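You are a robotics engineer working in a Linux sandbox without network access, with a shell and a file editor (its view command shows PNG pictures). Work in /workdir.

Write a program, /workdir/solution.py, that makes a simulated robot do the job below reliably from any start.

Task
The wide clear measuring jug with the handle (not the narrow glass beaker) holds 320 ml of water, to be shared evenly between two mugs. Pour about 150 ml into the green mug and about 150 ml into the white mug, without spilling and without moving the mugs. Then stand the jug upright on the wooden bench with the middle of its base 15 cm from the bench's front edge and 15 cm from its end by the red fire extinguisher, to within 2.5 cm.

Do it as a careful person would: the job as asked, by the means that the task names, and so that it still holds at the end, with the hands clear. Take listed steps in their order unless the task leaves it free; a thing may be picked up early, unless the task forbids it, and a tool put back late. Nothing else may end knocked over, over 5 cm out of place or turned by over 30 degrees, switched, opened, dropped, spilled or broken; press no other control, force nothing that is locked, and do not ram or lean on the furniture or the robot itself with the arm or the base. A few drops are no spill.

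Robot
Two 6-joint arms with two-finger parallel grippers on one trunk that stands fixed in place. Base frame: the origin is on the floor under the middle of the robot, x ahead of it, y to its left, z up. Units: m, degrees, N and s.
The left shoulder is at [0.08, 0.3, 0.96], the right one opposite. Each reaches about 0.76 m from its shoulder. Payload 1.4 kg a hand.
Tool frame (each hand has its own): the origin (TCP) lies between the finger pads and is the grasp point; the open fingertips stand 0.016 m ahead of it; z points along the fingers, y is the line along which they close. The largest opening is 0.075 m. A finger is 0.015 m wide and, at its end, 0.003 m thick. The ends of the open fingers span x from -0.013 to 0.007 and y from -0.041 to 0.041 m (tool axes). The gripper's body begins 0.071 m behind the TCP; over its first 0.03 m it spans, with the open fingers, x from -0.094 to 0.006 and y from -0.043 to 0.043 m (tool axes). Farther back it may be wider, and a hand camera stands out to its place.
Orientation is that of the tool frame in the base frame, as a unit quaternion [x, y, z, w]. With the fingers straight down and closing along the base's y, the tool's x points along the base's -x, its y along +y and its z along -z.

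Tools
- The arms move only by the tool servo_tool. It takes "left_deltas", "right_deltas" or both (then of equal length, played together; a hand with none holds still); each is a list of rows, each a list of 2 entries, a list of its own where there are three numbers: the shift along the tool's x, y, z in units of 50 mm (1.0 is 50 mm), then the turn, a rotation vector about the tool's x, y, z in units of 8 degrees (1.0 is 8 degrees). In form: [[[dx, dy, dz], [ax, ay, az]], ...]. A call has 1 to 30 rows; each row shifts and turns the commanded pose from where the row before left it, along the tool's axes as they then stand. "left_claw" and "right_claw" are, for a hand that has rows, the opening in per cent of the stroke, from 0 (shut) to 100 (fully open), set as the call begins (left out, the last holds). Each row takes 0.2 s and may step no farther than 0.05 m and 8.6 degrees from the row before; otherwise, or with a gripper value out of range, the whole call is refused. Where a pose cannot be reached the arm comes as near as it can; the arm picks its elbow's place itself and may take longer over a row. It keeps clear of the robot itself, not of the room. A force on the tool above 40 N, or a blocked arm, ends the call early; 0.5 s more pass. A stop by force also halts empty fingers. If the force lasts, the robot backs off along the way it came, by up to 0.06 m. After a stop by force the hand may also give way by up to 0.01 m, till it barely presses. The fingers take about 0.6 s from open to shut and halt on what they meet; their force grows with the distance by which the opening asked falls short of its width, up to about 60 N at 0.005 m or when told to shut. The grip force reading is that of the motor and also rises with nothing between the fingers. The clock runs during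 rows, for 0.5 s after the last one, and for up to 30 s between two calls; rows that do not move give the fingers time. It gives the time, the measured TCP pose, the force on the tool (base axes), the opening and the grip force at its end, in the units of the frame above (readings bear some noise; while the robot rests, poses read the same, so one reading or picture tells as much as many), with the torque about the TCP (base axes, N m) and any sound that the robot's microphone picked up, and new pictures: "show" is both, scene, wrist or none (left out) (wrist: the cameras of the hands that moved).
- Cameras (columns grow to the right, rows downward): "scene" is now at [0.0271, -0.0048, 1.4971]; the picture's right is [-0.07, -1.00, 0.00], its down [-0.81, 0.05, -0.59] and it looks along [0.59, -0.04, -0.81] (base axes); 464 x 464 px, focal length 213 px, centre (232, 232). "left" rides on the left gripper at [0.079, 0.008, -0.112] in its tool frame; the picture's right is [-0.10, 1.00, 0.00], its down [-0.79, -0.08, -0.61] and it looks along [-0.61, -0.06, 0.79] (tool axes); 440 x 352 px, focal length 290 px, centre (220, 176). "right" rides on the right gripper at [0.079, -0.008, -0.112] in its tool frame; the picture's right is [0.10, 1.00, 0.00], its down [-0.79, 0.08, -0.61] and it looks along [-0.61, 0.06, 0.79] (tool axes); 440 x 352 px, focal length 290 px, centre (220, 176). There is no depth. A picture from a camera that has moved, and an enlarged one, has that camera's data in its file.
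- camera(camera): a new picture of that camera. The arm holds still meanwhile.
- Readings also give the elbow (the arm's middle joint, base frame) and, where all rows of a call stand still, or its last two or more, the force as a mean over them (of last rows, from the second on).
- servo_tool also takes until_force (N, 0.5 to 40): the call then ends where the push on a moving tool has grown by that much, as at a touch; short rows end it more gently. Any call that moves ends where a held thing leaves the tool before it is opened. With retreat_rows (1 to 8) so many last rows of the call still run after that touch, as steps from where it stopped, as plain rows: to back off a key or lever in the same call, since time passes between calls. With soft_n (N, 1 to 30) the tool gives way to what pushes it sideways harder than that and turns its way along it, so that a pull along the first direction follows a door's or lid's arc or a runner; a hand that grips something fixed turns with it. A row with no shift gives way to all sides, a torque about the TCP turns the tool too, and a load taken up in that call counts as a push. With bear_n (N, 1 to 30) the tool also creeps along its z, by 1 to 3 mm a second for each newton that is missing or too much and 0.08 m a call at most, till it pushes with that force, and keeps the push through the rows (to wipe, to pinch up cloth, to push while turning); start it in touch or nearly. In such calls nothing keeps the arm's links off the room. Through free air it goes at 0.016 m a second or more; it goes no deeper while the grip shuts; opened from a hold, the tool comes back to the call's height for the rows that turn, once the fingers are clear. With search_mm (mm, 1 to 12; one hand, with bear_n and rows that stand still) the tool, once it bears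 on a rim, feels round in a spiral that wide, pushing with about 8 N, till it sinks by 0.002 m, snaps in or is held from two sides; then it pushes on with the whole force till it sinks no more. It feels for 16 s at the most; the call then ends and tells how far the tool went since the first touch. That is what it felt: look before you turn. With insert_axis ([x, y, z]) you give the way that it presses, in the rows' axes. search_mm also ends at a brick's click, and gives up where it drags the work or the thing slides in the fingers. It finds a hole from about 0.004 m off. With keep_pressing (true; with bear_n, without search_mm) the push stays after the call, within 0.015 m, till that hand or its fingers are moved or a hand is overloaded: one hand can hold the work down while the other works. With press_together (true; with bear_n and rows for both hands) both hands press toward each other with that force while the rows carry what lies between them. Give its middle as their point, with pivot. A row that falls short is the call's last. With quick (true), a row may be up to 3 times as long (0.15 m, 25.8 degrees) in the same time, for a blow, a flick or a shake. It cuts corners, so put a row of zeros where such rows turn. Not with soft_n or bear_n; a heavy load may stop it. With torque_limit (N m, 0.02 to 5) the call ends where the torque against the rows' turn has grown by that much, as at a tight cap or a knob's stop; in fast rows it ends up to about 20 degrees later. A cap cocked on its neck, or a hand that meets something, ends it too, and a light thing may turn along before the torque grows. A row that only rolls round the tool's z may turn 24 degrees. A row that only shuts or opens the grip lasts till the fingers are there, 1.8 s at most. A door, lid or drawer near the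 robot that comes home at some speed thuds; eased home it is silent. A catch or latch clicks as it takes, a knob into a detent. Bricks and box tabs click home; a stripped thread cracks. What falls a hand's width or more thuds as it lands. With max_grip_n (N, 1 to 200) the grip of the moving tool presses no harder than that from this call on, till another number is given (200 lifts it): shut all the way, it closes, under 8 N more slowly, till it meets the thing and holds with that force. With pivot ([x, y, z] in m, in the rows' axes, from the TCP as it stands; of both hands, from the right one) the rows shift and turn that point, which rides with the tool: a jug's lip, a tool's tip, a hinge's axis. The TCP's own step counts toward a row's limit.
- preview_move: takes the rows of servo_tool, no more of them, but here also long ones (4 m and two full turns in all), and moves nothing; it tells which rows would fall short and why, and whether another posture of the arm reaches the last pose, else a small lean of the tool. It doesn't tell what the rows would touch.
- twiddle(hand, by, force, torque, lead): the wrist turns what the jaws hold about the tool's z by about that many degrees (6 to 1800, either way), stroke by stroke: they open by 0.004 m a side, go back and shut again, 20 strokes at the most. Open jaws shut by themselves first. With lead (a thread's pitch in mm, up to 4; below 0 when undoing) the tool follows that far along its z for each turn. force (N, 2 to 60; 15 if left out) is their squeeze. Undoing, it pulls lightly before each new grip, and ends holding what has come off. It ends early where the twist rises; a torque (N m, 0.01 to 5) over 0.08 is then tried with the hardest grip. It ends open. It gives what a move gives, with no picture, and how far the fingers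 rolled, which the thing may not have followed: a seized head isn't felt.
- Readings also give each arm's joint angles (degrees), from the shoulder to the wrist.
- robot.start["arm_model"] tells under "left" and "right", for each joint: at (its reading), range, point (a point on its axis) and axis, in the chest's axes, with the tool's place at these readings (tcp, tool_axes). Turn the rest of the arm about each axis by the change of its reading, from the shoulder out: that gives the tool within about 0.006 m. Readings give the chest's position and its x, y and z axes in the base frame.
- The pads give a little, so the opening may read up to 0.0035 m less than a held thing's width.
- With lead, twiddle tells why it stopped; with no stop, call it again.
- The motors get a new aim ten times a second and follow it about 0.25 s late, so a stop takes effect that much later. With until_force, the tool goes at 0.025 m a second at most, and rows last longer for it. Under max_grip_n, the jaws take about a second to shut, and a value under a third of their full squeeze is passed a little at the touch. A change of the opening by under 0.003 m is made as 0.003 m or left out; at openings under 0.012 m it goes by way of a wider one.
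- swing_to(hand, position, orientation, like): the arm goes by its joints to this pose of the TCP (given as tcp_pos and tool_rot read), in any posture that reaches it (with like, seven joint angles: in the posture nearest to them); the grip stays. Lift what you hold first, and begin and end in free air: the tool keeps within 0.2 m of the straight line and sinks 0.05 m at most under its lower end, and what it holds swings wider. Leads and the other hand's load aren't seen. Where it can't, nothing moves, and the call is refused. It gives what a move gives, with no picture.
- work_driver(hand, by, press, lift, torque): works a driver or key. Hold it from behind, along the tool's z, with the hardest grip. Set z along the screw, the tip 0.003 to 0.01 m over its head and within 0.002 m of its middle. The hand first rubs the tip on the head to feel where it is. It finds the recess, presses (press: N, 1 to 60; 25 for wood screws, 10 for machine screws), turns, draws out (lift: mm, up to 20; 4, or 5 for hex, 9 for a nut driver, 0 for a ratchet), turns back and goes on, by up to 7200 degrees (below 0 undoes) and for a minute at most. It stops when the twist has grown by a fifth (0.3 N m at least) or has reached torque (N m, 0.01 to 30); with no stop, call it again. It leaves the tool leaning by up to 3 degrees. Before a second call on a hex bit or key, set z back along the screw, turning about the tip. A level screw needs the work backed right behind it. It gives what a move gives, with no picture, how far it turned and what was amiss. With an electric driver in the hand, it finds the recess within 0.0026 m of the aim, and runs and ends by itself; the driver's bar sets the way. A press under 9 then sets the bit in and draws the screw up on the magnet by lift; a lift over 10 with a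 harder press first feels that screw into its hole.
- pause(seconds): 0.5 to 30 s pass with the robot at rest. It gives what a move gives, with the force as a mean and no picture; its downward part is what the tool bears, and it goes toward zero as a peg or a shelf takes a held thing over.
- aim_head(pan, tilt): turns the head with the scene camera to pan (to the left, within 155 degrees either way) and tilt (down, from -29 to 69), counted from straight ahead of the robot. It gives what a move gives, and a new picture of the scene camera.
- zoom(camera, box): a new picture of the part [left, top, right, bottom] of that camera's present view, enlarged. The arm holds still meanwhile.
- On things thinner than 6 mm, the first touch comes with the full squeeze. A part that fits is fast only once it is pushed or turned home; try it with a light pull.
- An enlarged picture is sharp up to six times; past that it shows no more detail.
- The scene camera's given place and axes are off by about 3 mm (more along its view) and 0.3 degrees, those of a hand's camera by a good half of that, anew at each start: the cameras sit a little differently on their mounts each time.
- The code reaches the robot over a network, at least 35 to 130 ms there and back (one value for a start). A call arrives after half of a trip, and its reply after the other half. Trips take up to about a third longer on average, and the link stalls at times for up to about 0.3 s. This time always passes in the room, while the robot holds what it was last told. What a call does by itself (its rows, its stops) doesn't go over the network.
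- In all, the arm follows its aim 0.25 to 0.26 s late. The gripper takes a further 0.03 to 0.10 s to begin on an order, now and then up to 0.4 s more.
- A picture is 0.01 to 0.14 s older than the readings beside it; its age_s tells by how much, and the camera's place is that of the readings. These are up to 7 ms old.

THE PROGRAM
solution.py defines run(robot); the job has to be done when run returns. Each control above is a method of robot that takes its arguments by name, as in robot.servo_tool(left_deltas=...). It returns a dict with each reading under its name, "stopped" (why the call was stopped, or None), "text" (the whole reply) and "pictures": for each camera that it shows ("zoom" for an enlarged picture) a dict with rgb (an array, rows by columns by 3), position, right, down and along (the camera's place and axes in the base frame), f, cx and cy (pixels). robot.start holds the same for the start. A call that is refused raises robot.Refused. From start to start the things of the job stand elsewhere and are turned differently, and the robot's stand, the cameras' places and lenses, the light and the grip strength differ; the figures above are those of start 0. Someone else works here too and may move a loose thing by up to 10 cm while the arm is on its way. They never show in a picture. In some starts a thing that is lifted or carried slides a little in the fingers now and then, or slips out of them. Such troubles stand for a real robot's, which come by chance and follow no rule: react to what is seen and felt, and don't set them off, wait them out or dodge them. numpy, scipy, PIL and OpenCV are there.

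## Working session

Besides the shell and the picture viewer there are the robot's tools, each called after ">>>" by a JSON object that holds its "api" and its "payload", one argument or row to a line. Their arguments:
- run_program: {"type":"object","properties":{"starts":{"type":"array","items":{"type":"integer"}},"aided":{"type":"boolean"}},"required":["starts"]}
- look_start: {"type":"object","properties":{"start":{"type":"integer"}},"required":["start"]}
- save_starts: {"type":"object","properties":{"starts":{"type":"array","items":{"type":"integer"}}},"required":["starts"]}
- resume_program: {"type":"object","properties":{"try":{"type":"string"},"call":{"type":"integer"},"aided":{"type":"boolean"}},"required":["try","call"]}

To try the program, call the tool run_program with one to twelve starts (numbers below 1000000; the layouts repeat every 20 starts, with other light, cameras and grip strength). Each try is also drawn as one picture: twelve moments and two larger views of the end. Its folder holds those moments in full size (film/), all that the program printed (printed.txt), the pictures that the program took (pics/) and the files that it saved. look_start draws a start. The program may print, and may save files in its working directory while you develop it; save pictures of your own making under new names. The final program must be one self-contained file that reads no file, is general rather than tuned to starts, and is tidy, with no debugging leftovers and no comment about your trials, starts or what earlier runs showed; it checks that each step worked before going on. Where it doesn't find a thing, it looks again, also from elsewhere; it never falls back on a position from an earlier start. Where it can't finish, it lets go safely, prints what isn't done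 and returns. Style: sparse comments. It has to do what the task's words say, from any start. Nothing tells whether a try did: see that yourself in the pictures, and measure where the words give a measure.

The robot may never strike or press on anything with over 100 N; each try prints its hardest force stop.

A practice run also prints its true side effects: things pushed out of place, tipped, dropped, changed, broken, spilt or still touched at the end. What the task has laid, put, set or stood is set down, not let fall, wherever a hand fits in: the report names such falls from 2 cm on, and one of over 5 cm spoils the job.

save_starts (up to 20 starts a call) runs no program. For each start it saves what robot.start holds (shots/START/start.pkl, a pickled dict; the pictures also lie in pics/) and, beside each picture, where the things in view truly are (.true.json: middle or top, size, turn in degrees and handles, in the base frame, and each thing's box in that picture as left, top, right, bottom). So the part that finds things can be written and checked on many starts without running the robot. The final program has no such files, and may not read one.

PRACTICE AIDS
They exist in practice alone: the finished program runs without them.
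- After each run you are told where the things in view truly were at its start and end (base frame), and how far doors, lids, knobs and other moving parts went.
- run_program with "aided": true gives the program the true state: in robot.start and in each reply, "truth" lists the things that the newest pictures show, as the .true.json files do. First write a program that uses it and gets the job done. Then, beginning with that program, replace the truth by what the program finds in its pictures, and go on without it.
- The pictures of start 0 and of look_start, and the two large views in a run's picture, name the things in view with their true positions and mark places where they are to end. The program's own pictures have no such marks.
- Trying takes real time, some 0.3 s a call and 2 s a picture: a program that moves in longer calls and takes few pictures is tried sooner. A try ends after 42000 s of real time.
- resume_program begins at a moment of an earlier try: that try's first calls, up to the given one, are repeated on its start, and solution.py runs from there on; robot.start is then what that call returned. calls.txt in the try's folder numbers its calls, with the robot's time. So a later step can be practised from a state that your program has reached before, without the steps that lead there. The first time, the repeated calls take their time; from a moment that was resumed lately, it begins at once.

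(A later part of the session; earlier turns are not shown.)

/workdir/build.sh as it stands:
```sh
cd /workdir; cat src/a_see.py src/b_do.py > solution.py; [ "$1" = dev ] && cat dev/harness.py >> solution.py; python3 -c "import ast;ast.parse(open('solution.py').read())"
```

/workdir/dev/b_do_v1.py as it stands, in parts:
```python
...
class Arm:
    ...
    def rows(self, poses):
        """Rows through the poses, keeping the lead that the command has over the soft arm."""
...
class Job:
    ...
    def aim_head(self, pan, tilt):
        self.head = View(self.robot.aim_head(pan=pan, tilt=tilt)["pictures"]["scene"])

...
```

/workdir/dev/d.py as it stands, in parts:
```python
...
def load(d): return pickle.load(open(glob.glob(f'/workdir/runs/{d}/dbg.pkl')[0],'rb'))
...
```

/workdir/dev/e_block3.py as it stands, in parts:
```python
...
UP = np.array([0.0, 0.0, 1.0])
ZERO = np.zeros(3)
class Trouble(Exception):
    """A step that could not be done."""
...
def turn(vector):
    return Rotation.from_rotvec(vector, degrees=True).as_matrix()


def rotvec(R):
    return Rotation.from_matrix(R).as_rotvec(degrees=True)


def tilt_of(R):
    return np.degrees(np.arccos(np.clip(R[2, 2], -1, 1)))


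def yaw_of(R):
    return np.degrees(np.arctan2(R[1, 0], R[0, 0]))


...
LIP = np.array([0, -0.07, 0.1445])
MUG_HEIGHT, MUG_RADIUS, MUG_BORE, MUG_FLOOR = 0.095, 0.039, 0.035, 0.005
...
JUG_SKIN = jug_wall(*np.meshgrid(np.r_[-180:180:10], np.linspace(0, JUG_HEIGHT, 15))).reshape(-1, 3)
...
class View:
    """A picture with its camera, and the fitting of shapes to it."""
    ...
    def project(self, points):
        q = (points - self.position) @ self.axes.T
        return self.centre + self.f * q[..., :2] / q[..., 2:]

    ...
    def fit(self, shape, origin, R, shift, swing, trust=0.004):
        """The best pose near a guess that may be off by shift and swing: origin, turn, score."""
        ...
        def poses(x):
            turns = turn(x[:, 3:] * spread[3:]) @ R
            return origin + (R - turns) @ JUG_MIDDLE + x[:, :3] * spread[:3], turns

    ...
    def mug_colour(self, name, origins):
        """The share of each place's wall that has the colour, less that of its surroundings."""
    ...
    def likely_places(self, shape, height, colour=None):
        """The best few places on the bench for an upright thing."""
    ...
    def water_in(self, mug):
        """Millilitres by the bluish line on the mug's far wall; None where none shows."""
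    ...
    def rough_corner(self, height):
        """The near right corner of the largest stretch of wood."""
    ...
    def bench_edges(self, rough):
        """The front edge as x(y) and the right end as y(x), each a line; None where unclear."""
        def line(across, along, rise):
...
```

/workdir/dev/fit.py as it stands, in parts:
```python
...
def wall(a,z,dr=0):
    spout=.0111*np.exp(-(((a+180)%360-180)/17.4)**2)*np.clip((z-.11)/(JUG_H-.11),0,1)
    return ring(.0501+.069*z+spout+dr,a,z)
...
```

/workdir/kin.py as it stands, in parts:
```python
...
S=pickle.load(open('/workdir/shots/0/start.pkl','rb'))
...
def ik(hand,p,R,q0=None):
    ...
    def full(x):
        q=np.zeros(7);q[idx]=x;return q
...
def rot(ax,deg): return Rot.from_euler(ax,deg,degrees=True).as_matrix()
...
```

```bash
cd /workdir && cp src/b_do.py dev/b_do_v2.py && cat > src/b_do.py <<'E'


# ---- Arms

ROW_TIME = 0.2
# The arms are soft: under a load the command has to lead the tool by a shift and a turn.
LEAD_PER_KG = np.array([0.01, -0.005, 0.095, -4.5, -16, 0])
JUG_KG = 0.3


def tool(azimuth, pitch):
    """Fingers pointing that way and that far down, closing on a level line."""
    return rot("z", azimuth) @ rot("y", pitch + 90)


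def eased(rows):
    return (1 - np.cos(np.pi * np.arange(1, rows + 1) / rows)) / 2


def apart(a, b):
    return np.linalg.norm((a - b)[:2])


def offset(start, end):
    return np.r_[end[0] - start[0], rotvec(end[1] @ start[1].T)]


def moved(pose, by):
    return pose[0] + by[:3], turn(by[3:]) @ pose[1]


def between(start, end, rows, pivot=ZERO):
    """Tool poses that take the pivot along a straight line."""
    start, end = ((p + R @ pivot, R) for p, R in (start, end))
    path = [moved(start, offset(start, end) * t) for t in eased(rows)]
    return [(p - R @ pivot, R) for p, R in path]


class Arm:
    def __init__(self, robot, side, park):
        self.robot, self.side, self.park = robot, side, park
        self.read(robot.start)
        self.note_empty()

    def read(self, reply):
        self.p = np.array(reply[self.side + "_tcp_pos"], float)
        self.R = Rotation.from_quat(reply[self.side + "_tool_rot"]).as_matrix()
        self.pose, self.width = (self.p, self.R), reply[self.side + "_width"]

    def note_empty(self):
        self.hold, self.command, self.lead = None, self.pose, np.zeros(6)

    def play(self, poses, claw=None, **options):
        """One pose to a row; over the first rows the command takes up the lead that is wanted."""
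        lead, (p, R), rows = offset(self.pose, self.command), self.command, []
        for pose, t in itertools.zip_longest(poses, eased(min(len(poses), 8)), fillvalue=1):
            next_p, next_R = moved(pose, lead + (self.lead - lead) * t)
            rows.append([(R.T @ (next_p - p) / 0.05).tolist(), (rotvec(R.T @ next_R) / 8).tolist()])
            p, R = next_p, next_R
        options[self.side + "_deltas"] = rows
        if claw is not None:
            options[self.side + "_claw"] = claw
        reply = self.robot.servo_tool(**options)
        self.read(reply)
        stopped = reply["stopped"]
        if self.hold and self.width < 0.0012:
            self.note_empty()
            raise Trouble("the jug slipped out of the %s hand" % self.side)
        if stopped:
            # A stop takes the lead away, and the load pulls the arm down by most of it.
            self.command = moved(self.pose, 0.7 * self.lead)
            if not (self.hold and "blocked" in stopped and apart(self.p, poses[-1][0]) < 0.025):
                raise Trouble(stopped)
        elif any("out of reach" in key for key in reply):
            self.command = moved(self.pose, self.lead)
            raise Trouble("a place was out of the %s hand's reach" % self.side)
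        else:
            self.command, self.lead = (p, R), offset(self.pose, (p, R))

    def move(self, p, R, speed=0.2, spin=40, pivot=ZERO, **options):
        length = max(np.linalg.norm(p - self.p), np.linalg.norm(p - self.p + (R - self.R) @ pivot))
        seconds = 1.6 * max(length / speed, np.linalg.norm(rotvec(R @ self.R.T)) / spin)
        self.play(between(self.pose, (p, R), min(int(seconds / ROW_TIME) + 2, 30), pivot), **options)

    def reach(self, p, R, speed=0.2, **options):
        """Moves, and makes up for what the arm fell short by."""
        for _ in range(3):
            self.move(p, R, speed, **options)
            if np.linalg.norm(self.p - p) < 0.002:
                break

    def grip(self, opening, **options):
        self.play([self.pose] * 7, claw=opening, **options)

    def bear(self, kg, rise=0.0):
        """Takes up that much of the jug's weight, or gives it over to what else holds the jug."""
        self.lead = kg * LEAD_PER_KG
        self.play(between(self.pose, (self.p + rise * UP, self.R), 8 + int(rise / 0.007)))

    def let_go(self):
        """Opens the fingers and draws them back: off the handle, or up from the rim."""
        if self.hold:
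            self.bear(0)
        self.note_empty()
        self.grip(45)
        away = -self.R[:, 2] if self.side == "left" else 0.7 * UP - 0.4 * self.R[:, 2]
        self.reach(self.p + 0.075 * away, self.R, 0.06)

    def withdraw(self):
        self.move(*self.park, speed=0.25)

    def jug(self):
        """Where the held jug is by the readings and the last sight of it."""
        return self.p + self.R @ self.hold[0], self.R @ self.hold[1]

    def note_jug(self, origin, R):
        self.hold = self.R.T @ (origin - self.p), self.R.T @ R

    def pose_for(self, point, place, R):
        """The tool's pose that brings a point of the held jug to a place, with the jug turned so."""
        turned = R @ self.hold[1].T
        return place - R @ point - turned @ self.hold[0], turned

    def carry(self, point, place, R, speed=0.08, spin=16):
        self.move(*self.pose_for(point, place, R), speed, spin, self.hold[0] + self.hold[1] @ point)


# ---- The job

FILL, SHARE = 320, 150
BENCH_GUESS = 0.86
HEAD_POSES = (0, 48), (-12, 42), (12, 52)
HANDLE_GRIP = np.array([0.015, 0.0955, 0.104])
RIM_GRIP = np.array([0.006, -0.057, 0.125]), rot("x", 3.7) @ tool(0, 38)
LEFT_AT_TILT = np.array([[400, 320, 245, 170, 131, 85, 47, 23, 12, 3],
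                         [52.7, 58, 63, 68.3, 71.3, 75, 78.5, 81.2, 83, 85.5]])
AFTERFLOW = 22


def tilt_leaving(ml):
    return np.interp(-ml, -LEFT_AT_TILT[0], LEFT_AT_TILT[1])


class Job:
    def __init__(self, robot):
        self.robot = robot
        self.left = Arm(robot, "left", (np.array([0.36, 0.36, 1.04]), tool(5, 20)))
        self.right = Arm(robot, "right", (np.array([0.28, -0.58, 1.05]), tool(-50, 30)))
        self.bench, self.mugs, self.stand, self.goal = BENCH_GUESS, {}, None, None
        self.water, self.due, self.placed = {"green": 0, "white": 0}, ["green", "white"], False
        self.head_poses, self.troubles = itertools.cycle(HEAD_POSES), 0

    # Looking

    def turn_head(self):
        pan, tilt = next(self.head_poses)
        self.head = View(self.robot.aim_head(pan=pan, tilt=tilt)["pictures"]["scene"])

    def search(self, finder, what):
        """Looks for something, and again with the head turned."""
        for _ in HEAD_POSES:
            found = finder()
            if found is not None:
                return found
            self.turn_head()
        raise Trouble(what + " was not found")

    def look(self, point, half_width):
        """An enlarged picture that takes in so much to each side of a point."""
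        size = len(self.head.rgb)
        depth = (point - self.head.position) @ self.head.axes[2]
        half = int(np.clip(self.head.f * half_width / depth, size / 12 + 1, size / 2))
        u, v = (int(c) for c in np.clip(self.head.project(point), half, size - half))
        box = [u - half, v - half, u + half, v + half]
        return View(self.robot.zoom(camera="scene", box=box)["pictures"]["zoom"])

    def overview(self):
        return self.look(np.array([0.6, 0.0, self.bench]), 0.56)

    def find_mug(self, colour):
        """Notes where the mug stands, and gives the picture of it."""
        def guesses():
            if colour in self.mugs:
                yield self.mugs[colour]
            yield from self.overview().likely_places(mug_lines, self.bench, colour)

        def finder():
            for guess in guesses():
                view = self.look(guess + 0.06 * UP, 0.14)
                place, _, score = view.fit(mug_lines, guess, np.eye(3), 0.01, 0.01)
                if score > 0.5 and view.mug_colour(colour, place[None])[0] > 0.4:
                    self.mugs[colour] = place
                    return view

        return self.search(finder, "the %s mug" % colour)

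    def find_jug(self):
        """Notes where the jug stands, and gives how far that is from where it was."""
        def guesses():
            if self.stand:
                yield *self.stand, 8
            yaw = yaw_of(self.stand[1]) if self.stand else 0
            for place in self.overview().likely_places(jug_lines, self.bench):
                yield place, rot("z", yaw), 25

        def finder():
            for place, R, swing in guesses():
                view = self.look(place + 0.07 * UP, 0.15)
                origin, R, score = view.fit(jug_lines, place, R, [0.01, 0.01, 0.003], [0.3, 0.3, swing])
                if score > 1.0:
                    return origin, rot("z", yaw_of(R))

        before, self.stand = self.stand, self.search(finder, "the standing jug")
        return apart(before[0], self.stand[0]) if before else 0

    def find_goal(self):
        def finder():
            rough = self.overview().rough_corner(self.bench)
            if rough is not None:
                return self.look(rough + [0.12, 0.12, 0], 0.26).bench_edges(rough)

        front, end = self.search(finder, "the bench's corner")
        xy = np.linalg.solve([[1, -front[0]], [-end[0], 1]], [front[1] + 0.15, end[1] + 0.15])
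        self.goal = np.r_[xy, self.bench]

    def survey(self):
        self.left.withdraw()
        self.right.withdraw()
        self.turn_head()
        for colour in self.due:
            self.find_mug(colour)
        self.bench = np.mean([mug[2] for mug in self.mugs.values()])
        self.find_jug()
        self.find_goal()

    def sight(self, arm, shift=0.008, swing=2.5):
        """Corrects the held jug's pose by a picture; tells whether the jug was made out."""
        origin, R = arm.jug()
        view = self.look(origin + R @ [0, -0.02, 0.09], 0.15)
        near = view.fit(jug_lines, origin, R, shift, swing, 0.01)
        if near[2] < 0.9:
            far = view.fit(jug_lines, origin, R, 0.02, 8)
            near = far if far[2] > max(near[2] + 0.15, 0.6) else near
        if near[2] > 0.45:
            arm.note_jug(*near[:2])
        return near[2] > 0.45

    def insist(self, arm):
        self.search(lambda: self.sight(arm, 0.012, 3.5) or None, "the jug in the hand")

    def hand_error(self, arm, origin, R, point, error):
        """The motion from the tool's read pose to its true one, by its camera's sight of the jug."""
        view = View(self.robot.camera(camera=arm.side)["pictures"][arm.side])
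        back = turn(-error[3:])
        guess = arm.p + back @ (origin - arm.p - error[:3]), back @ R
        seen, seen_R, score = view.fit(jug_lines, *guess, 0.012, [3, 3, 2], 0.008)
        if score < 0.45:
            return error
        # A round jug shows how it leans, but hardly how it is turned.
        lean = np.degrees(np.cross(seen_R[:, 2], R[:, 2]))
        return np.r_[origin + R @ point + turn(lean) @ (arm.p - seen - seen_R @ point) - arm.p, lean]

    # Taking the jug

    def take_by_handle(self):
        arm, error = self.left, np.zeros(6)

        def go(back, up, pitch, speed):
            origin, R = self.stand
            pose = origin + R @ (HANDLE_GRIP + [-back, 0, up]), R @ tool(0, pitch)
            arm.reach(*moved(pose, -error), speed, claw=40)

        for back, up, pitch in ((0.13, 0.03, 30), (0.09, 0.0, 10), (0.056, 0.0, 10)):
            go(back, up, pitch, 0.12)
            if self.find_jug() > 0.01:
                arm.move(arm.p - 0.05 * arm.R[:, 2], arm.R, 0.1)
                return
            if back > 0.06:
                error = self.hand_error(arm, *self.stand, HANDLE_GRIP, error)
        go(0, 0, 10, 0.05)
        arm.grip(0)
        if not 0.007 < arm.width < 0.014:
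            raise Trouble("the jug's handle was missed")
        arm.note_jug(*self.stand)
        arm.bear(JUG_KG + (FILL - sum(self.water.values())) / 1000, 0.055)
        self.insist(arm)

    def take_by_rim(self, origin, R, azimuth):
        """Pinches the wall on the right of a hand that points along the azimuth."""
        arm, error, side = self.right, np.zeros(6), rot("z", azimuth)
        middle = RIM_GRIP[0] * UP

        def go(back, up, speed):
            place = origin + R @ middle + side @ (RIM_GRIP[0] - middle + [-back, 0, up])
            arm.reach(*moved((place, side @ RIM_GRIP[1]), -error), speed, claw=80)

        for back in (0.12, 0.085):
            go(back, 0.06, 0.15)
            error = self.hand_error(arm, origin, R, middle, error)
        go(0.024, 0.06, 0.1)
        go(0, 0, 0.05)
        arm.grip(0, max_grip_n=35)
        if not 0.003 < arm.width < 0.0105 + 0.001 * self.troubles:
            raise Trouble("the jug's rim was missed")
        arm.note_jug(origin, R)

    def hand_over(self):
        left, right, R = self.left, self.right, rot("z", -30)
        if left.jug()[0][0] > 0.5:
            self.raise_jug()
            left.carry(ZERO, np.array([0.50, 0.02, self.bench + 0.14]), R, 0.1, 25)
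        for _ in range(2):
            left.carry(ZERO, np.array([0.38, 0.0, self.bench + 0.1]), R, 0.1, 25)
            self.insist(left)
        right.move(np.array([0.30, -0.28, 1.14]), tool(10, 38), 0.25, claw=80)
        self.take_by_rim(*left.jug(), 30)
        right.bear(0.7 * JUG_KG)
        left.let_go()
        left.withdraw()
        self.insist(right)
        right.carry(ZERO, np.r_[0.40, self.goal[1], self.bench + 0.125], rot("z", -60), 0.15, 30)

    def take_from_bench(self):
        """With the right hand, clear of spout and handle."""
        arm, (origin, R) = self.right, self.stand
        azimuth = max((0, 15, -15, 30, -30, 45), key=lambda a: min(abs(np.sin(np.radians(a - yaw_of(R)))), 0.7))
        arm.move(np.r_[0.36, origin[1] - 0.1, self.bench + 0.24], tool(azimuth, 38), 0.25, claw=80)
        self.take_by_rim(origin, R, azimuth)
        arm.bear(0.7 * JUG_KG, 0.04)
        self.insist(arm)
        if apart(origin, self.goal) > 0.05:
            arm.carry(ZERO, origin + 0.12 * UP, R)
            arm.carry(ZERO, np.r_[0.5, self.goal[1], self.bench + 0.12], R @ rot("z", -azimuth), 0.15, 30)

    # Pouring

    def raise_jug(self):
        """Lifts the jug in the left hand clear of the mugs, wherever they stand."""
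        origin, R = self.left.jug()
        rise = self.bench + MUG_HEIGHT + 0.03 - np.min((origin + JUG_SKIN @ R.T)[:, 2])
        if rise > 0.005:
            self.left.carry(ZERO, origin + rise * UP, R)

    def lip_place(self, colour, R, gap):
        """The lowest place of the lip over a mug that keeps the jug clear of mugs and bench."""
        mug, skin = self.mugs[colour], (JUG_SKIN - LIP) @ R.T
        behind, height = np.cross(UP, R[:, 0]), 0.02
        for _ in range(2):
            lip = mug + behind * (0.014 + 0.2 * min(height, 0.055))
            room = np.full(len(skin), 0.015 - MUG_HEIGHT)
            for other in self.mugs.values():
                out = np.linalg.norm((lip + skin - other)[:, :2], axis=1)
                room = np.maximum(room, np.interp(out, [0.046, 0.085, 0.11], [0, -0.027, -0.095]))
            height = np.max(room - skin[:, 2]) + gap
        return lip + (MUG_HEIGHT + height) * UP

    def pouring_pose(self, colour, tilt, gap):
        mug = self.mugs[colour]
        yaw = np.clip(np.degrees(np.arctan2(mug[1] - 0.3, mug[0] - 0.06)) + 12, -30, -5)
        R = rot("z", yaw) @ rot("x", tilt)
        return LIP, self.lip_place(colour, R, gap), R

    def tip(self, colour, remainder):
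        """Dips the lip to the mug, pours down to the remainder and rises again.

        It is all one call, since a loaded arm may sag where a call ends."""
        arm = self.left
        tilts = tilt_leaving(remainder + SHARE * (1 - np.sin(np.linspace(0, np.pi / 2, 16))))
        flow = [arm.pose_for(*self.pouring_pose(colour, tilt, 0.012)) for tilt in tilts]
        after = arm.pose_for(*self.pouring_pose(colour, tilts[-1] - 12, 0.04))
        arm.play(between(arm.pose, flow[0], 8) + flow[1:] + flow[-1:] + between(flow[-1], after, 6))

    def pour(self):
        """Pours a little short, reads the level in the mug and tops it up."""
        arm, colour = self.left, self.due[0]
        content = FILL - sum(self.water.values())
        self.raise_jug()
        for name in self.mugs:
            self.find_mug(name)
        mug = self.mugs[colour]
        for short, gap in ((23, 0.065), (13, 0.055)):
            arm.carry(*self.pouring_pose(colour, tilt_leaving(content) - short, gap))
            self.insist(arm)
            self.find_mug(colour)
            if apart(mug, self.mugs[colour]) > 0.01:
                return
        lead, remainder = arm.lead, content + self.water[colour] - SHARE
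        remainder += 0.07 * remainder - 2
        for afterflow in (AFTERFLOW, AFTERFLOW / 2, 0):
            arm.lead = lead
            self.tip(colour, remainder)
            self.robot.pause(seconds=1.0)
            ml = self.find_mug(colour).water_in(self.mugs[colour])
            # A line below about 110 ml is hidden by the mug's near wall.
            self.water[colour] = ml or max(self.water[colour] + 35, 110)
            if self.water[colour] > SHARE - 8:
                break
            if apart(mug, self.mugs[colour]) > 0.01:
                return
            remainder -= SHARE + 1 - self.water[colour] - afterflow
        self.due.remove(colour)

    # Setting down

    def put_down(self, arm, place):
        R = rot("z", yaw_of(arm.jug()[1]))
        for height in (0.06, 0.03):
            arm.carry(ZERO, place + height * UP, R, 0.12, 25)
            self.sight(arm, 0.012, 3)
        for _ in range(5):
            gap = arm.jug()[0][2] - self.bench
            if gap < 0.003:
                break
            arm.carry(ZERO, place + max(gap - 0.012, -0.003) * UP, R, 0.04)
        self.stand = place, R
        arm.let_go()
        arm.withdraw()

    def put_back(self):
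        """Stands the jug in the left hand where it was taken from."""
        place, R = self.stand
        self.raise_jug()
        self.left.carry(ZERO, place + 0.14 * UP, R)
        self.put_down(self.left, place)

    # The whole

    def step(self):
        """Does what comes next from the state that things are in."""
        if self.goal is None:
            self.survey()
        elif self.right.hold:
            self.put_down(self.right, self.goal)
        elif self.left.hold and self.due:
            self.pour()
        elif self.left.hold:
            self.hand_over()
        else:
            self.find_jug()
            if self.due or self.stand[0][1] > 0.05:
                self.take_by_handle()
            elif apart(self.stand[0], self.goal) > 0.014 + 0.002 * self.troubles:
                self.take_from_bench()
            else:
                self.placed = True

    def recover(self):
        """Takes free hands away, and a held jug up and back from the brink."""
        for arm in (self.right, self.left):
            if not arm.hold or arm is self.left and self.right.hold:
                arm.let_go()
                arm.withdraw()
            else:
                origin, R = arm.jug()
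                back = rot("z", yaw_of(R)) @ rot("x", max(tilt_of(R) - 15, 0))
                arm.carry(LIP, origin + R @ LIP + (0.015 + tilt_of(R) / 1500) * UP, back)

    def attempt(self, action, *args):
        try:
            action(*args)
            return True
        except (Trouble, self.robot.Refused) as trouble:
            print("Trouble:", trouble)
            self.troubles += 1
            return False

    def do(self):
        for _ in range(24):
            if self.placed or self.troubles > 5:
                break
            if not self.attempt(self.step):
                self.attempt(self.recover)
        for _ in range(3):
            if self.right.hold:
                self.attempt(self.put_down, self.right, self.goal)
            elif self.left.hold:
                self.attempt(self.put_back)
        self.report()

    def report(self):
        for colour, ml in self.water.items():
            done = colour not in self.due and abs(ml - SHARE) < 20
            print("%s: the %s mug holds about %d ml." % ("Done" if done else "Not done", colour, ml))
        if self.placed:
            print("Done: the jug stands %.0f mm from its place." % (1000 * apart(self.stand[0], self.goal)))
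        else:
            print("Not done: the jug was not seen standing at its place.")


def run(robot):
    Job(robot).do()
E
python3 dev/j2.py 012_start22,012_start31 right 85 104 | cut -c1-130; python3 - <<'E'
import sys,pickle,glob;sys.path.insert(0,'/workdir')
from kin import *
np.set_printoptions(precision=1,suppress=True,linewidth=220,floatmode='fixed')
# lead vectors of the left arm
for s in (20,22,26,31):
    d=pickle.load(open(f'runs/012_start{s}/dbg.pkl','rb'));S=d['start'];h='left'
    c=np.array(S[h+'_tcp_pos']);C=Rot.from_quat(S[h+'_tool_rot']).as_matrix();o=[]
    for i,(name,k,r) in enumerate(d['log']):
        if name!='servo_tool' or h+'_deltas' not in k: continue
        for dd,a in k[h+'_deltas']:
            c=c+C@np.array(dd)*.05;C=C@Rot.from_rotvec(np.radians(a)*8).as_matrix()
        p=np.array(r[h+'_tcp_pos']);R=Rot.from_quat(r[h+'_tool_rot']).as_matrix()
        if r['left_width']<.02: o.append((i+1,(c-p)*1000,Rot.from_matrix(C@R.T).as_rotvec(degrees=True)))
    print(s);[print('  ',*x) for x in o[2:4]+o[-2:]]
# reach at the far goal
for gx,gy in ((.68,-.25),(.68,-.3),(.70,-.25)):
  for up,back,lead in ((.06,0,.025),(.06,0,.035),(.071,.024,0),(.0,0,0),(.06,.024,.02)):
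    p=np.array([gx+.006-back,gy-.057,.985+up+lead]);q,e=ik('right',p,tool(0,38-lead*150),[0,40,0,50,-20,90,0]);print(gx,gy,up,back,lead,q,round(e,1))
E
```

```text
== 012_start22
 85  7 lead [0.4 2.2 0.1] 2.2 rot 0.3 dq [ 0.1  0.3 -0.2 -0.1 -0.2 -0.1] cmd [0.0 0.0 0.0] 0.0 F [-1.3, 0.1, 0.1] 
 90 13 lead [ 2.4  1.1 15.2] 15.4 rot 3.4 dq [-0.2 -1.1 -0.7 -1.3 -0.4  0.7] cmd [   0.8 -210.8   30.4] 31.4 F [1.0, 0.8, -5.1] 
 91 17 lead [4.4 1.2 9.4] 10.5 rot 2.0 dq [-0.1  0.3 -1.5 -0.8 -0.4  0.2] cmd [231.0  -1.0   0.1] 3.3 F [-7.9, 0.4, -6.0] 
 93 11 lead [ 5.2 -0.2 23.1] 23.7 rot 3.9 dq [-0.0 -1.7 -0.1 -2.1  0.2  0.1] cmd [ -1.7  -6.2 -89.8] 2.7 F [7.5, 1.6, 0.8] 
 95  4 lead [ 4.5  1.0 22.7] 23.2 rot 4.0 dq [-0.0 -1.9  0.4 -2.5 -0.3  0.2] cmd [  0.0  -0.9 -11.6] 2.1 F [9.5, 0.5, 0.4] 
 96  3 lead [ 3.6  1.3 17.7] 18.1 rot 3.1 dq [ 0.0 -1.4  0.3 -1.9 -0.2  0.4] cmd [-0.7  1.3 -8.2] 0.5 F [7.4, 1.1, 1.0] 
 97  3 lead [ 3.1  1.3 13.1] 13.5 rot 2.3 dq [ 0.0 -0.9 -0.1 -1.1 -0.1  0.6] cmd [-0.9  0.3 -5.1] 0.9 F [1.0, 0.1, -1.3] 
 98  3 lead [2.4 0.9 8.7] 9.1 rot 1.5 dq [-0.0 -0.4 -0.5 -0.3 -0.1  0.7] cmd [-0.6 -0.0 -4.6] 0.9 F [0.5, 0.4, -1.3] 
 99  3 lead [3.6 1.3 5.1] 6.4 rot 1.3 dq [-0.1  0.1 -0.6 -0.5 -0.4  0.6] cmd [-0.7 -0.3 -4.4] 0.9 F [-1.7, -0.5, -0.9] 
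100  7 lead [3.7 0.6 5.2] 6.4 rot 1.3 dq [ 0.0  0.0 -0.5 -0.6  0.2  0.6] cmd [0.0 0.0 0.0] 0.0 F [-8.2, -0.6, -2.6] 
101 11 lead [ 1.1 -0.1 -2.7] 2.9 rot 0.7 dq [-0.0  0.8 -1.0  0.8  0.0  0.4] cmd [ 0.0  0.0 70.0] 0.0 F [-9.3, -1.2, -6.0] 
102 17 lead [-1.6  0.3 -0.1] 1.7 rot 0.5 dq [-0.2 -0.6  0.7 -0.5 -0.0 -0.2] cmd [-353.8 -327.7  -21.5] 47.6 F [1.7, -0.8, 2.5] 
== 012_start31
 88 15 lead [ 4.6  0.9 13.9] 14.7 rot 3.1 dq [-0.5 -0.6 -0.9 -1.4 -1.2  0.2] cmd [  -3.0 -254.0   26.9] 27.4 F [0.9, 1.1, -2.7] 
 89 17 lead [5.5 3.7 9.1] 11.3 rot 2.2 dq [ 0.2  0.4 -1.5 -1.0 -0.6  0.8] cmd [227.9   2.3  -2.1] 3.0 F [-7.9, -0.1, -6.9] 
 91 10 lead [ 6.3  3.8 22.8] 24.0 rot 4.0 dq [ 0.1 -1.4 -0.5 -2.1 -0.9  0.2] cmd [ -3.9   3.1 -84.6] 2.2 F [3.5, -0.6, -1.3] 
 93  5 lead [ 6.3  3.1 21.0] 22.1 rot 4.0 dq [ 0.2 -1.4  0.1 -2.6 -0.3  0.9] cmd [  5.1  -2.3 -11.2] 2.8 F [5.7, -0.1, -0.5] 
 94  4 lead [ 5.9  3.4 18.7] 19.9 rot 3.4 dq [ 0.2 -1.1 -0.2 -2.0 -0.2  0.8] cmd [  0.1  -0.7 -12.2] 0.8 F [10.8, -1.8, 2.6] 
 95  7 lead [ 2.8  2.9 10.3] 11.0 rot 1.8 dq [ 0.1 -0.6 -0.2 -0.9 -0.3  0.6] cmd [0.0 0.0 0.0] 0.0 F [5.8, -0.2, 0.3] 
 96 11 lead [ 0.7  2.5 -4.0] 4.8 rot 0.9 dq [ 0.2  0.8 -0.9  0.9 -0.1  0.5] cmd [ 0.0  0.0 70.0] 0.0 F [-7.3, -0.9, -2.9] 
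 97 16 lead [ 0.7 -1.6 -1.6] 2.4 rot 0.4 dq [-0.3  0.2  0.5 -1.0 -0.4 -0.1] cmd [-358.1 -280.6  -37.6] 51.1 F [1.3, 0.0, 1.1] 
20
   30 [ 8.4 -5.9 68.4] [ -3.8 -11.3  -0.1]
   31 [ 1.3 -2.7 67.6] [ -3.2 -10.6  -0.6]
   87 [ 4.7 -4.0 25.6] [-3.6 -3.0  0.1]
   89 [ 2.4 -2.7 21.1] [-3.3 -3.1 -0.3]
22
   30 [ 6.0 -4.0 64.6] [ -1.2 -10.5  -0.1]
   31 [-1.4 -2.8 62.9] [-0.9 -9.8 -0.6]
   64 [ 0.8 -2.5 21.7] [-3.5 -3.2  0.0]
   66 [ 3.0 -3.8 27.6] [-3.8 -3.5 -0.2]
26
   28 [10.1 -4.8 66.6] [ -2.5 -11.2   0.1]
   29 [ 2.6 -3.0 66.6] [ -2.2 -10.5  -0.5]
   62 [ 2.3 -3.1 20.1] [-3.5 -2.9  0.1]
   64 [ 4.1 -3.4 14.1] [-2.7 -2.3  0.2]
31
   30 [ 9.9 -3.6 65.9] [ -2.7 -11.1   0.2]
   31 [ 3.0 -2.3 65.0] [ -2.1 -10.3  -0.9]
   64 [-1.0 -1.3 21.6] [-3.8 -2.9  0.4]
   66 [-0.0 -1.6 21.0] [-3.5 -3.3 -0.3]
0.68 -0.25 0.06 0 0.025 [-0.8 54.7  0.0 18.4 51.2 89.4 -0.4] 0.0
0.68 -0.25 0.06 0 0.035 [-0.8 52.4  0.0 21.4 49.0 89.3 -0.4] 0.0
0.68 -0.25 0.071 0.024 0 [-0.8 44.1  0.0 39.0 44.9 89.4 -0.5] 0.0
0.68 -0.25 0.0 0 0 [-0.8 47.0  0.0 50.5 30.5 89.4 -0.5] 0.0
0.68 -0.25 0.06 0.024 0.02 [-0.8 40.2  0.0 45.8 39.1 89.3 -0.5] 0.0
0.68 -0.3 0.06 0 0.025 [-6.3 57.1  0.0 13.8 53.2 84.8 -3.5] 1.4
0.68 -0.3 0.06 0 0.035 [-6.4 56.4  0.0 13.8 52.5 84.6 -3.4] 1.0
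0.68 -0.3 0.071 0.024 0 [-6.5 45.8  0.0 35.8 46.5 84.9 -4.0] 0.0
0.68 -0.3 0.0 0 0 [-6.2 48.2  0.0 48.4 31.6 85.1 -3.8] 0.0
0.68 -0.3 0.06 0.024 0.02 [-6.6 41.6  0.0 43.4 40.3 84.6 -3.8] 0.0
0.7 -0.25 0.06 0 0.025 [-0.7 58.4  0.0 13.8 49.5 89.4 -0.4] 9.7
0.7 -0.25 0.06 0 0.035 [-0.8 57.6  0.0 13.8 48.9 89.4 -0.4] 9.2
0.7 -0.25 0.071 0.024 0 [-0.8 57.7  0.0 13.8 55.9 89.4 -0.5] 2.5
0.7 -0.25 0.0 0 0 [-0.7 55.9  0.0 34.1 38.0 89.4 -0.5] 0.0
0.7 -0.25 0.06 0.024 0.02 [-0.8 50.7  0.0 26.9 47.5 89.4 -0.5] 0.0
```

```bash
cd /workdir && python3 - <<'E'
s=open('src/b_do.py').read()
def rep(a,b):
    global s
    assert s.count(a)==1,a
    s=s.replace(a,b)
rep("np.array([0.01, -0.005, 0.095, -4.5, -16, 0])\nJUG_KG = 0.3","np.array([0.014, -0.007, 0.12, -5, -20, 0])\nJUG_KG = 0.2")
rep("""            self.bear(0)
        self.note_empty()
""","""            self.bear(0)
        self.hold = None
""")
rep("""        self.move(*self.park, speed=0.25)
""","""        self.move(*self.park, speed=0.25)
        self.note_empty()
""")
rep("""        right.bear(0.7 * JUG_KG)
        left.let_go()
        left.withdraw()
        self.insist(right)
        right.carry(ZERO, np.r_[0.40, self.goal[1], self.bench + 0.125], rot("z", -60), 0.15, 30)
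""","""        right.bear(JUG_KG)
        left.let_go()
        left.withdraw()
""")
rep("""        arm.bear(0.7 * JUG_KG, 0.04)
        self.insist(arm)
        if apart(origin, self.goal) > 0.05:
            arm.carry(ZERO, origin + 0.12 * UP, R)
            arm.carry(ZERO, np.r_[0.5, self.goal[1], self.bench + 0.12], R @ rot("z", -azimuth), 0.15, 30)
""","""        arm.bear(JUG_KG, 0.025)
""")
rep("""        for height in (0.06, 0.03):
            arm.carry(ZERO, place + height * UP, R, 0.12, 25)
""","""        for way in ([-0.03, 0, 0.06], [0, 0, 0.025]):
            arm.carry(ZERO, place + way, R, 0.12, 25)
""")
rep("""    def put_back(self):
""","""    def deliver(self):
        \"\"\"Takes the jug in the right hand past the mugs and stands it at its place.\"\"\"
        arm, height = self.right, self.bench + 0.125
        self.insist(arm)
        origin, R = arm.jug()
        if abs(origin[1] - self.goal[1]) > 0.04:
            x, yaw = min(origin[0], 0.55), yaw_of(R)
            arm.carry(ZERO, np.r_[x, origin[1], height], rot("z", yaw))
            azimuth = np.degrees(np.arctan2(arm.R[1, 2], arm.R[0, 2]))
            arm.carry(ZERO, np.r_[x + 0.02, self.goal[1], height], rot("z", yaw - azimuth), 0.15, 30)
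        self.put_down(arm, self.goal)

    def put_back(self):
""")
rep("""            self.put_down(self.right, self.goal)
        elif self.left.hold and""","""            self.deliver()
        elif self.left.hold and""")
a=s.index("    def recover(self):");b=s.index("    def attempt(")
s=s[:a]+'''    def recover(self):
        """Takes a tipped jug up and back from the brink, and free hands away."""
        left, right = self.left, self.right
        if left.hold and tilt_of(left.jug()[1]) > 20:
            origin, R = left.jug()
            left.carry(LIP, origin + R @ LIP + 0.06 * UP, R @ rot("x", -15))
        for arm, free in ((right, not right.hold), (left, right.hold or not left.hold)):
            if free and apart(arm.p, arm.park[0]) > 0.02:
                arm.let_go()
                arm.withdraw()

'''+s[b:]
rep("""        lead, remainder = arm.lead, content + self.water[colour] - SHARE
        remainder += 0.07 * remainder - 2
""","""        margin = 12 if len(self.due) > 1 else -2
        lead, remainder = arm.lead, content + self.water[colour] - SHARE + margin
""")
open('src/b_do.py','w').write(s)
E
cat > dev/harness.py <<'E'


# ======== dev harness
import pickle as _pk, time as _tm, traceback as _tb
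np.set_printoptions(precision=1, suppress=True, linewidth=200)
_LOG, _FITS, _OUT, _ST, _JOB, _W, _HAND = [], [], open('dbg.txt', 'w'), {'time': 0, 'truth': None, 'n': 0}, [], [], []
def _say(*a):
    print('%3d %6.1f' % (_ST['n'], _ST['time']), *a, file=_OUT, flush=True)
class _Robot:
    def __init__(s, r): s._r, s.start, s.Refused = r, r.start, r.Refused
    def __getattr__(s, name):
        def call(**k):
            r = getattr(s._r, name)(**k); _ST['n'] += 1; _ST['time'] = r.get('time', _ST['time'])
            if r.get('pictures') and r.get('truth'): _ST['truth'] = r['truth']
            _LOG.append((name, k, {a: b for a, b in r.items() if a not in ('arm_model', 'pictures')}))
            if r.get('stopped'): _say('STOPPED', r['stopped']); print('STOPPED', _ST['n'], r['stopped'][:60])
            for l in r.get('text', '').splitlines():
                if any(w in l.lower() for w in ('sound', 'short', 'heard', 'thud', 'click', 'reach')): _say('TEXT', l[:200])
            return r
        return call
def _wrap(cls, name, after):
    f = getattr(cls, name)
    def g(s, *a, **k):
        r = f(s, *a, **k); after(s, r, *a, **k); return r
    setattr(cls, name, g)
def _pic(v): return dict(rgb=np.uint8(v.rgb), position=v.position, right=v.axes[0], down=v.axes[1], along=v.axes[2], f=v.f, cx=v.centre[0], cy=v.centre[1])
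def _fit(v, r, shape, origin, R, *a):
    import sys
    who = [sys._getframe(i).f_code.co_name for i in (2, 3, 4)]
    T = _ST['truth'] or []; tr = ''
    if shape is jug_lines:
        j = [o for o in T if o['name'] == 'measuring jug']
        if j: tr = 'TRUE dc %s tilt %s' % ((r[0] + r[1] @ [0, .0153, .0725] - j[0]['centre']) * 1000, j[0]['tilt'])
    _say('FIT', '<'.join(who), shape.__name__[:3], 'score %.2f' % r[2], 'at', r[0] * 1000, 'moved', (r[0] + r[1] @ LIP - origin - R @ LIP) * 1000, rotvec(r[1] @ R.T), 'tilt %.1f yaw %.1f' % (tilt_of(r[1]), yaw_of(r[1])), tr)
    _FITS.append(dict(n=_ST['n'], who=who, shape=shape.__name__, pic=_pic(v), guess=(origin, R), args=a, fit=r, truth=T))
def _hand(arm, tag):
    v = View(arm.robot.camera(camera=arm.side)['pictures'][arm.side])
    _HAND.append(dict(n=_ST['n'], tag=tag, side=arm.side, pic=_pic(v), pose=arm.pose, hold=arm.hold, width=arm.width))
def _follow(arm, r, poses, **k):
    x = ''
    if arm.hold:
        o, R = arm.jug(); x = 'tilt %.1f base z %.0f' % (tilt_of(R), (o[2] - _JOB[0].bench) * 1000)
        if tilt_of(R) > 20:
            m = min(_JOB[0].mugs.values(), key=lambda m: np.linalg.norm((m - o - R @ LIP)[:2])); x += ' lip %s' % ((o + R @ LIP - m - MUG_HEIGHT * UP) * 1000)
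        x += ' lead %.0f' % (np.linalg.norm(arm.lead[:3]) * 1000)
    _say(arm.side, len(poses), 'err', (arm.p - poses[-1][0]) * 1000, rotvec(arm.R @ poses[-1][1].T), 'w %.4f' % arm.width, x)
    if k.get('claw') == 0: _hand(arm, 'grip')
_wrap(View, 'fit', _fit); _wrap(Arm, 'play', _follow)
_wrap(Job, '__init__', lambda s, r, *a: _JOB.append(s))
_wrap(Job, 'hand_error', lambda s, r, *a: _say('HANDERR', r[:3] * 1000, r[3:]))
_wrap(View, 'water_in', lambda s, r, *a: (_say('WATER', r), _W.append(r and round(r))))
_wrap(Job, 'find_goal', lambda s, r: _say('GOAL', s.goal * 1000))
_wrap(Job, 'tip', lambda s, r, c, rem: (_W.append('%s%.0f' % (c[0], rem)), _say('TIP', c, rem), _hand(s.left, 'tip')))
_wrap(Job, 'insist', lambda s, r, arm: _hand(arm, 'sight'))
_run = run
def run(robot):
    r = _Robot(robot); _ST['truth'] = robot.start.get('truth'); t = _tm.process_time()
    try:
        _run(r)
    except Exception:
        _tb.print_exc(); _say(_tb.format_exc())
    try:
        j = _JOB[0]
        v = j.look(np.mean(list(j.mugs.values()), 0) + [0, -.03, 0], .2)
        _FITS.append(dict(n=_ST['n'], who=['puddle'], pic=dict(rgb=np.uint8(v.rgb))))
        print('WATERS', *_W); print('FINAL', [round(j.find_mug(c).water_in(j.mugs[c]) or 0) for c in ('green', 'white')], 'time', _ST['time'], 'widths', *[round(h['width'] * 1e4) for h in _HAND])
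    except Exception:
        _tb.print_exc()
    _pk.dump(dict(log=_LOG, fits=_FITS, hand=_HAND, start={a: b for a, b in robot.start.items() if a != 'pictures'}), open('dbg.pkl', 'wb'))
E
sh build.sh dev; python3 -m pyflakes solution.py 2>/dev/null | head
```

```text
(no output)
```

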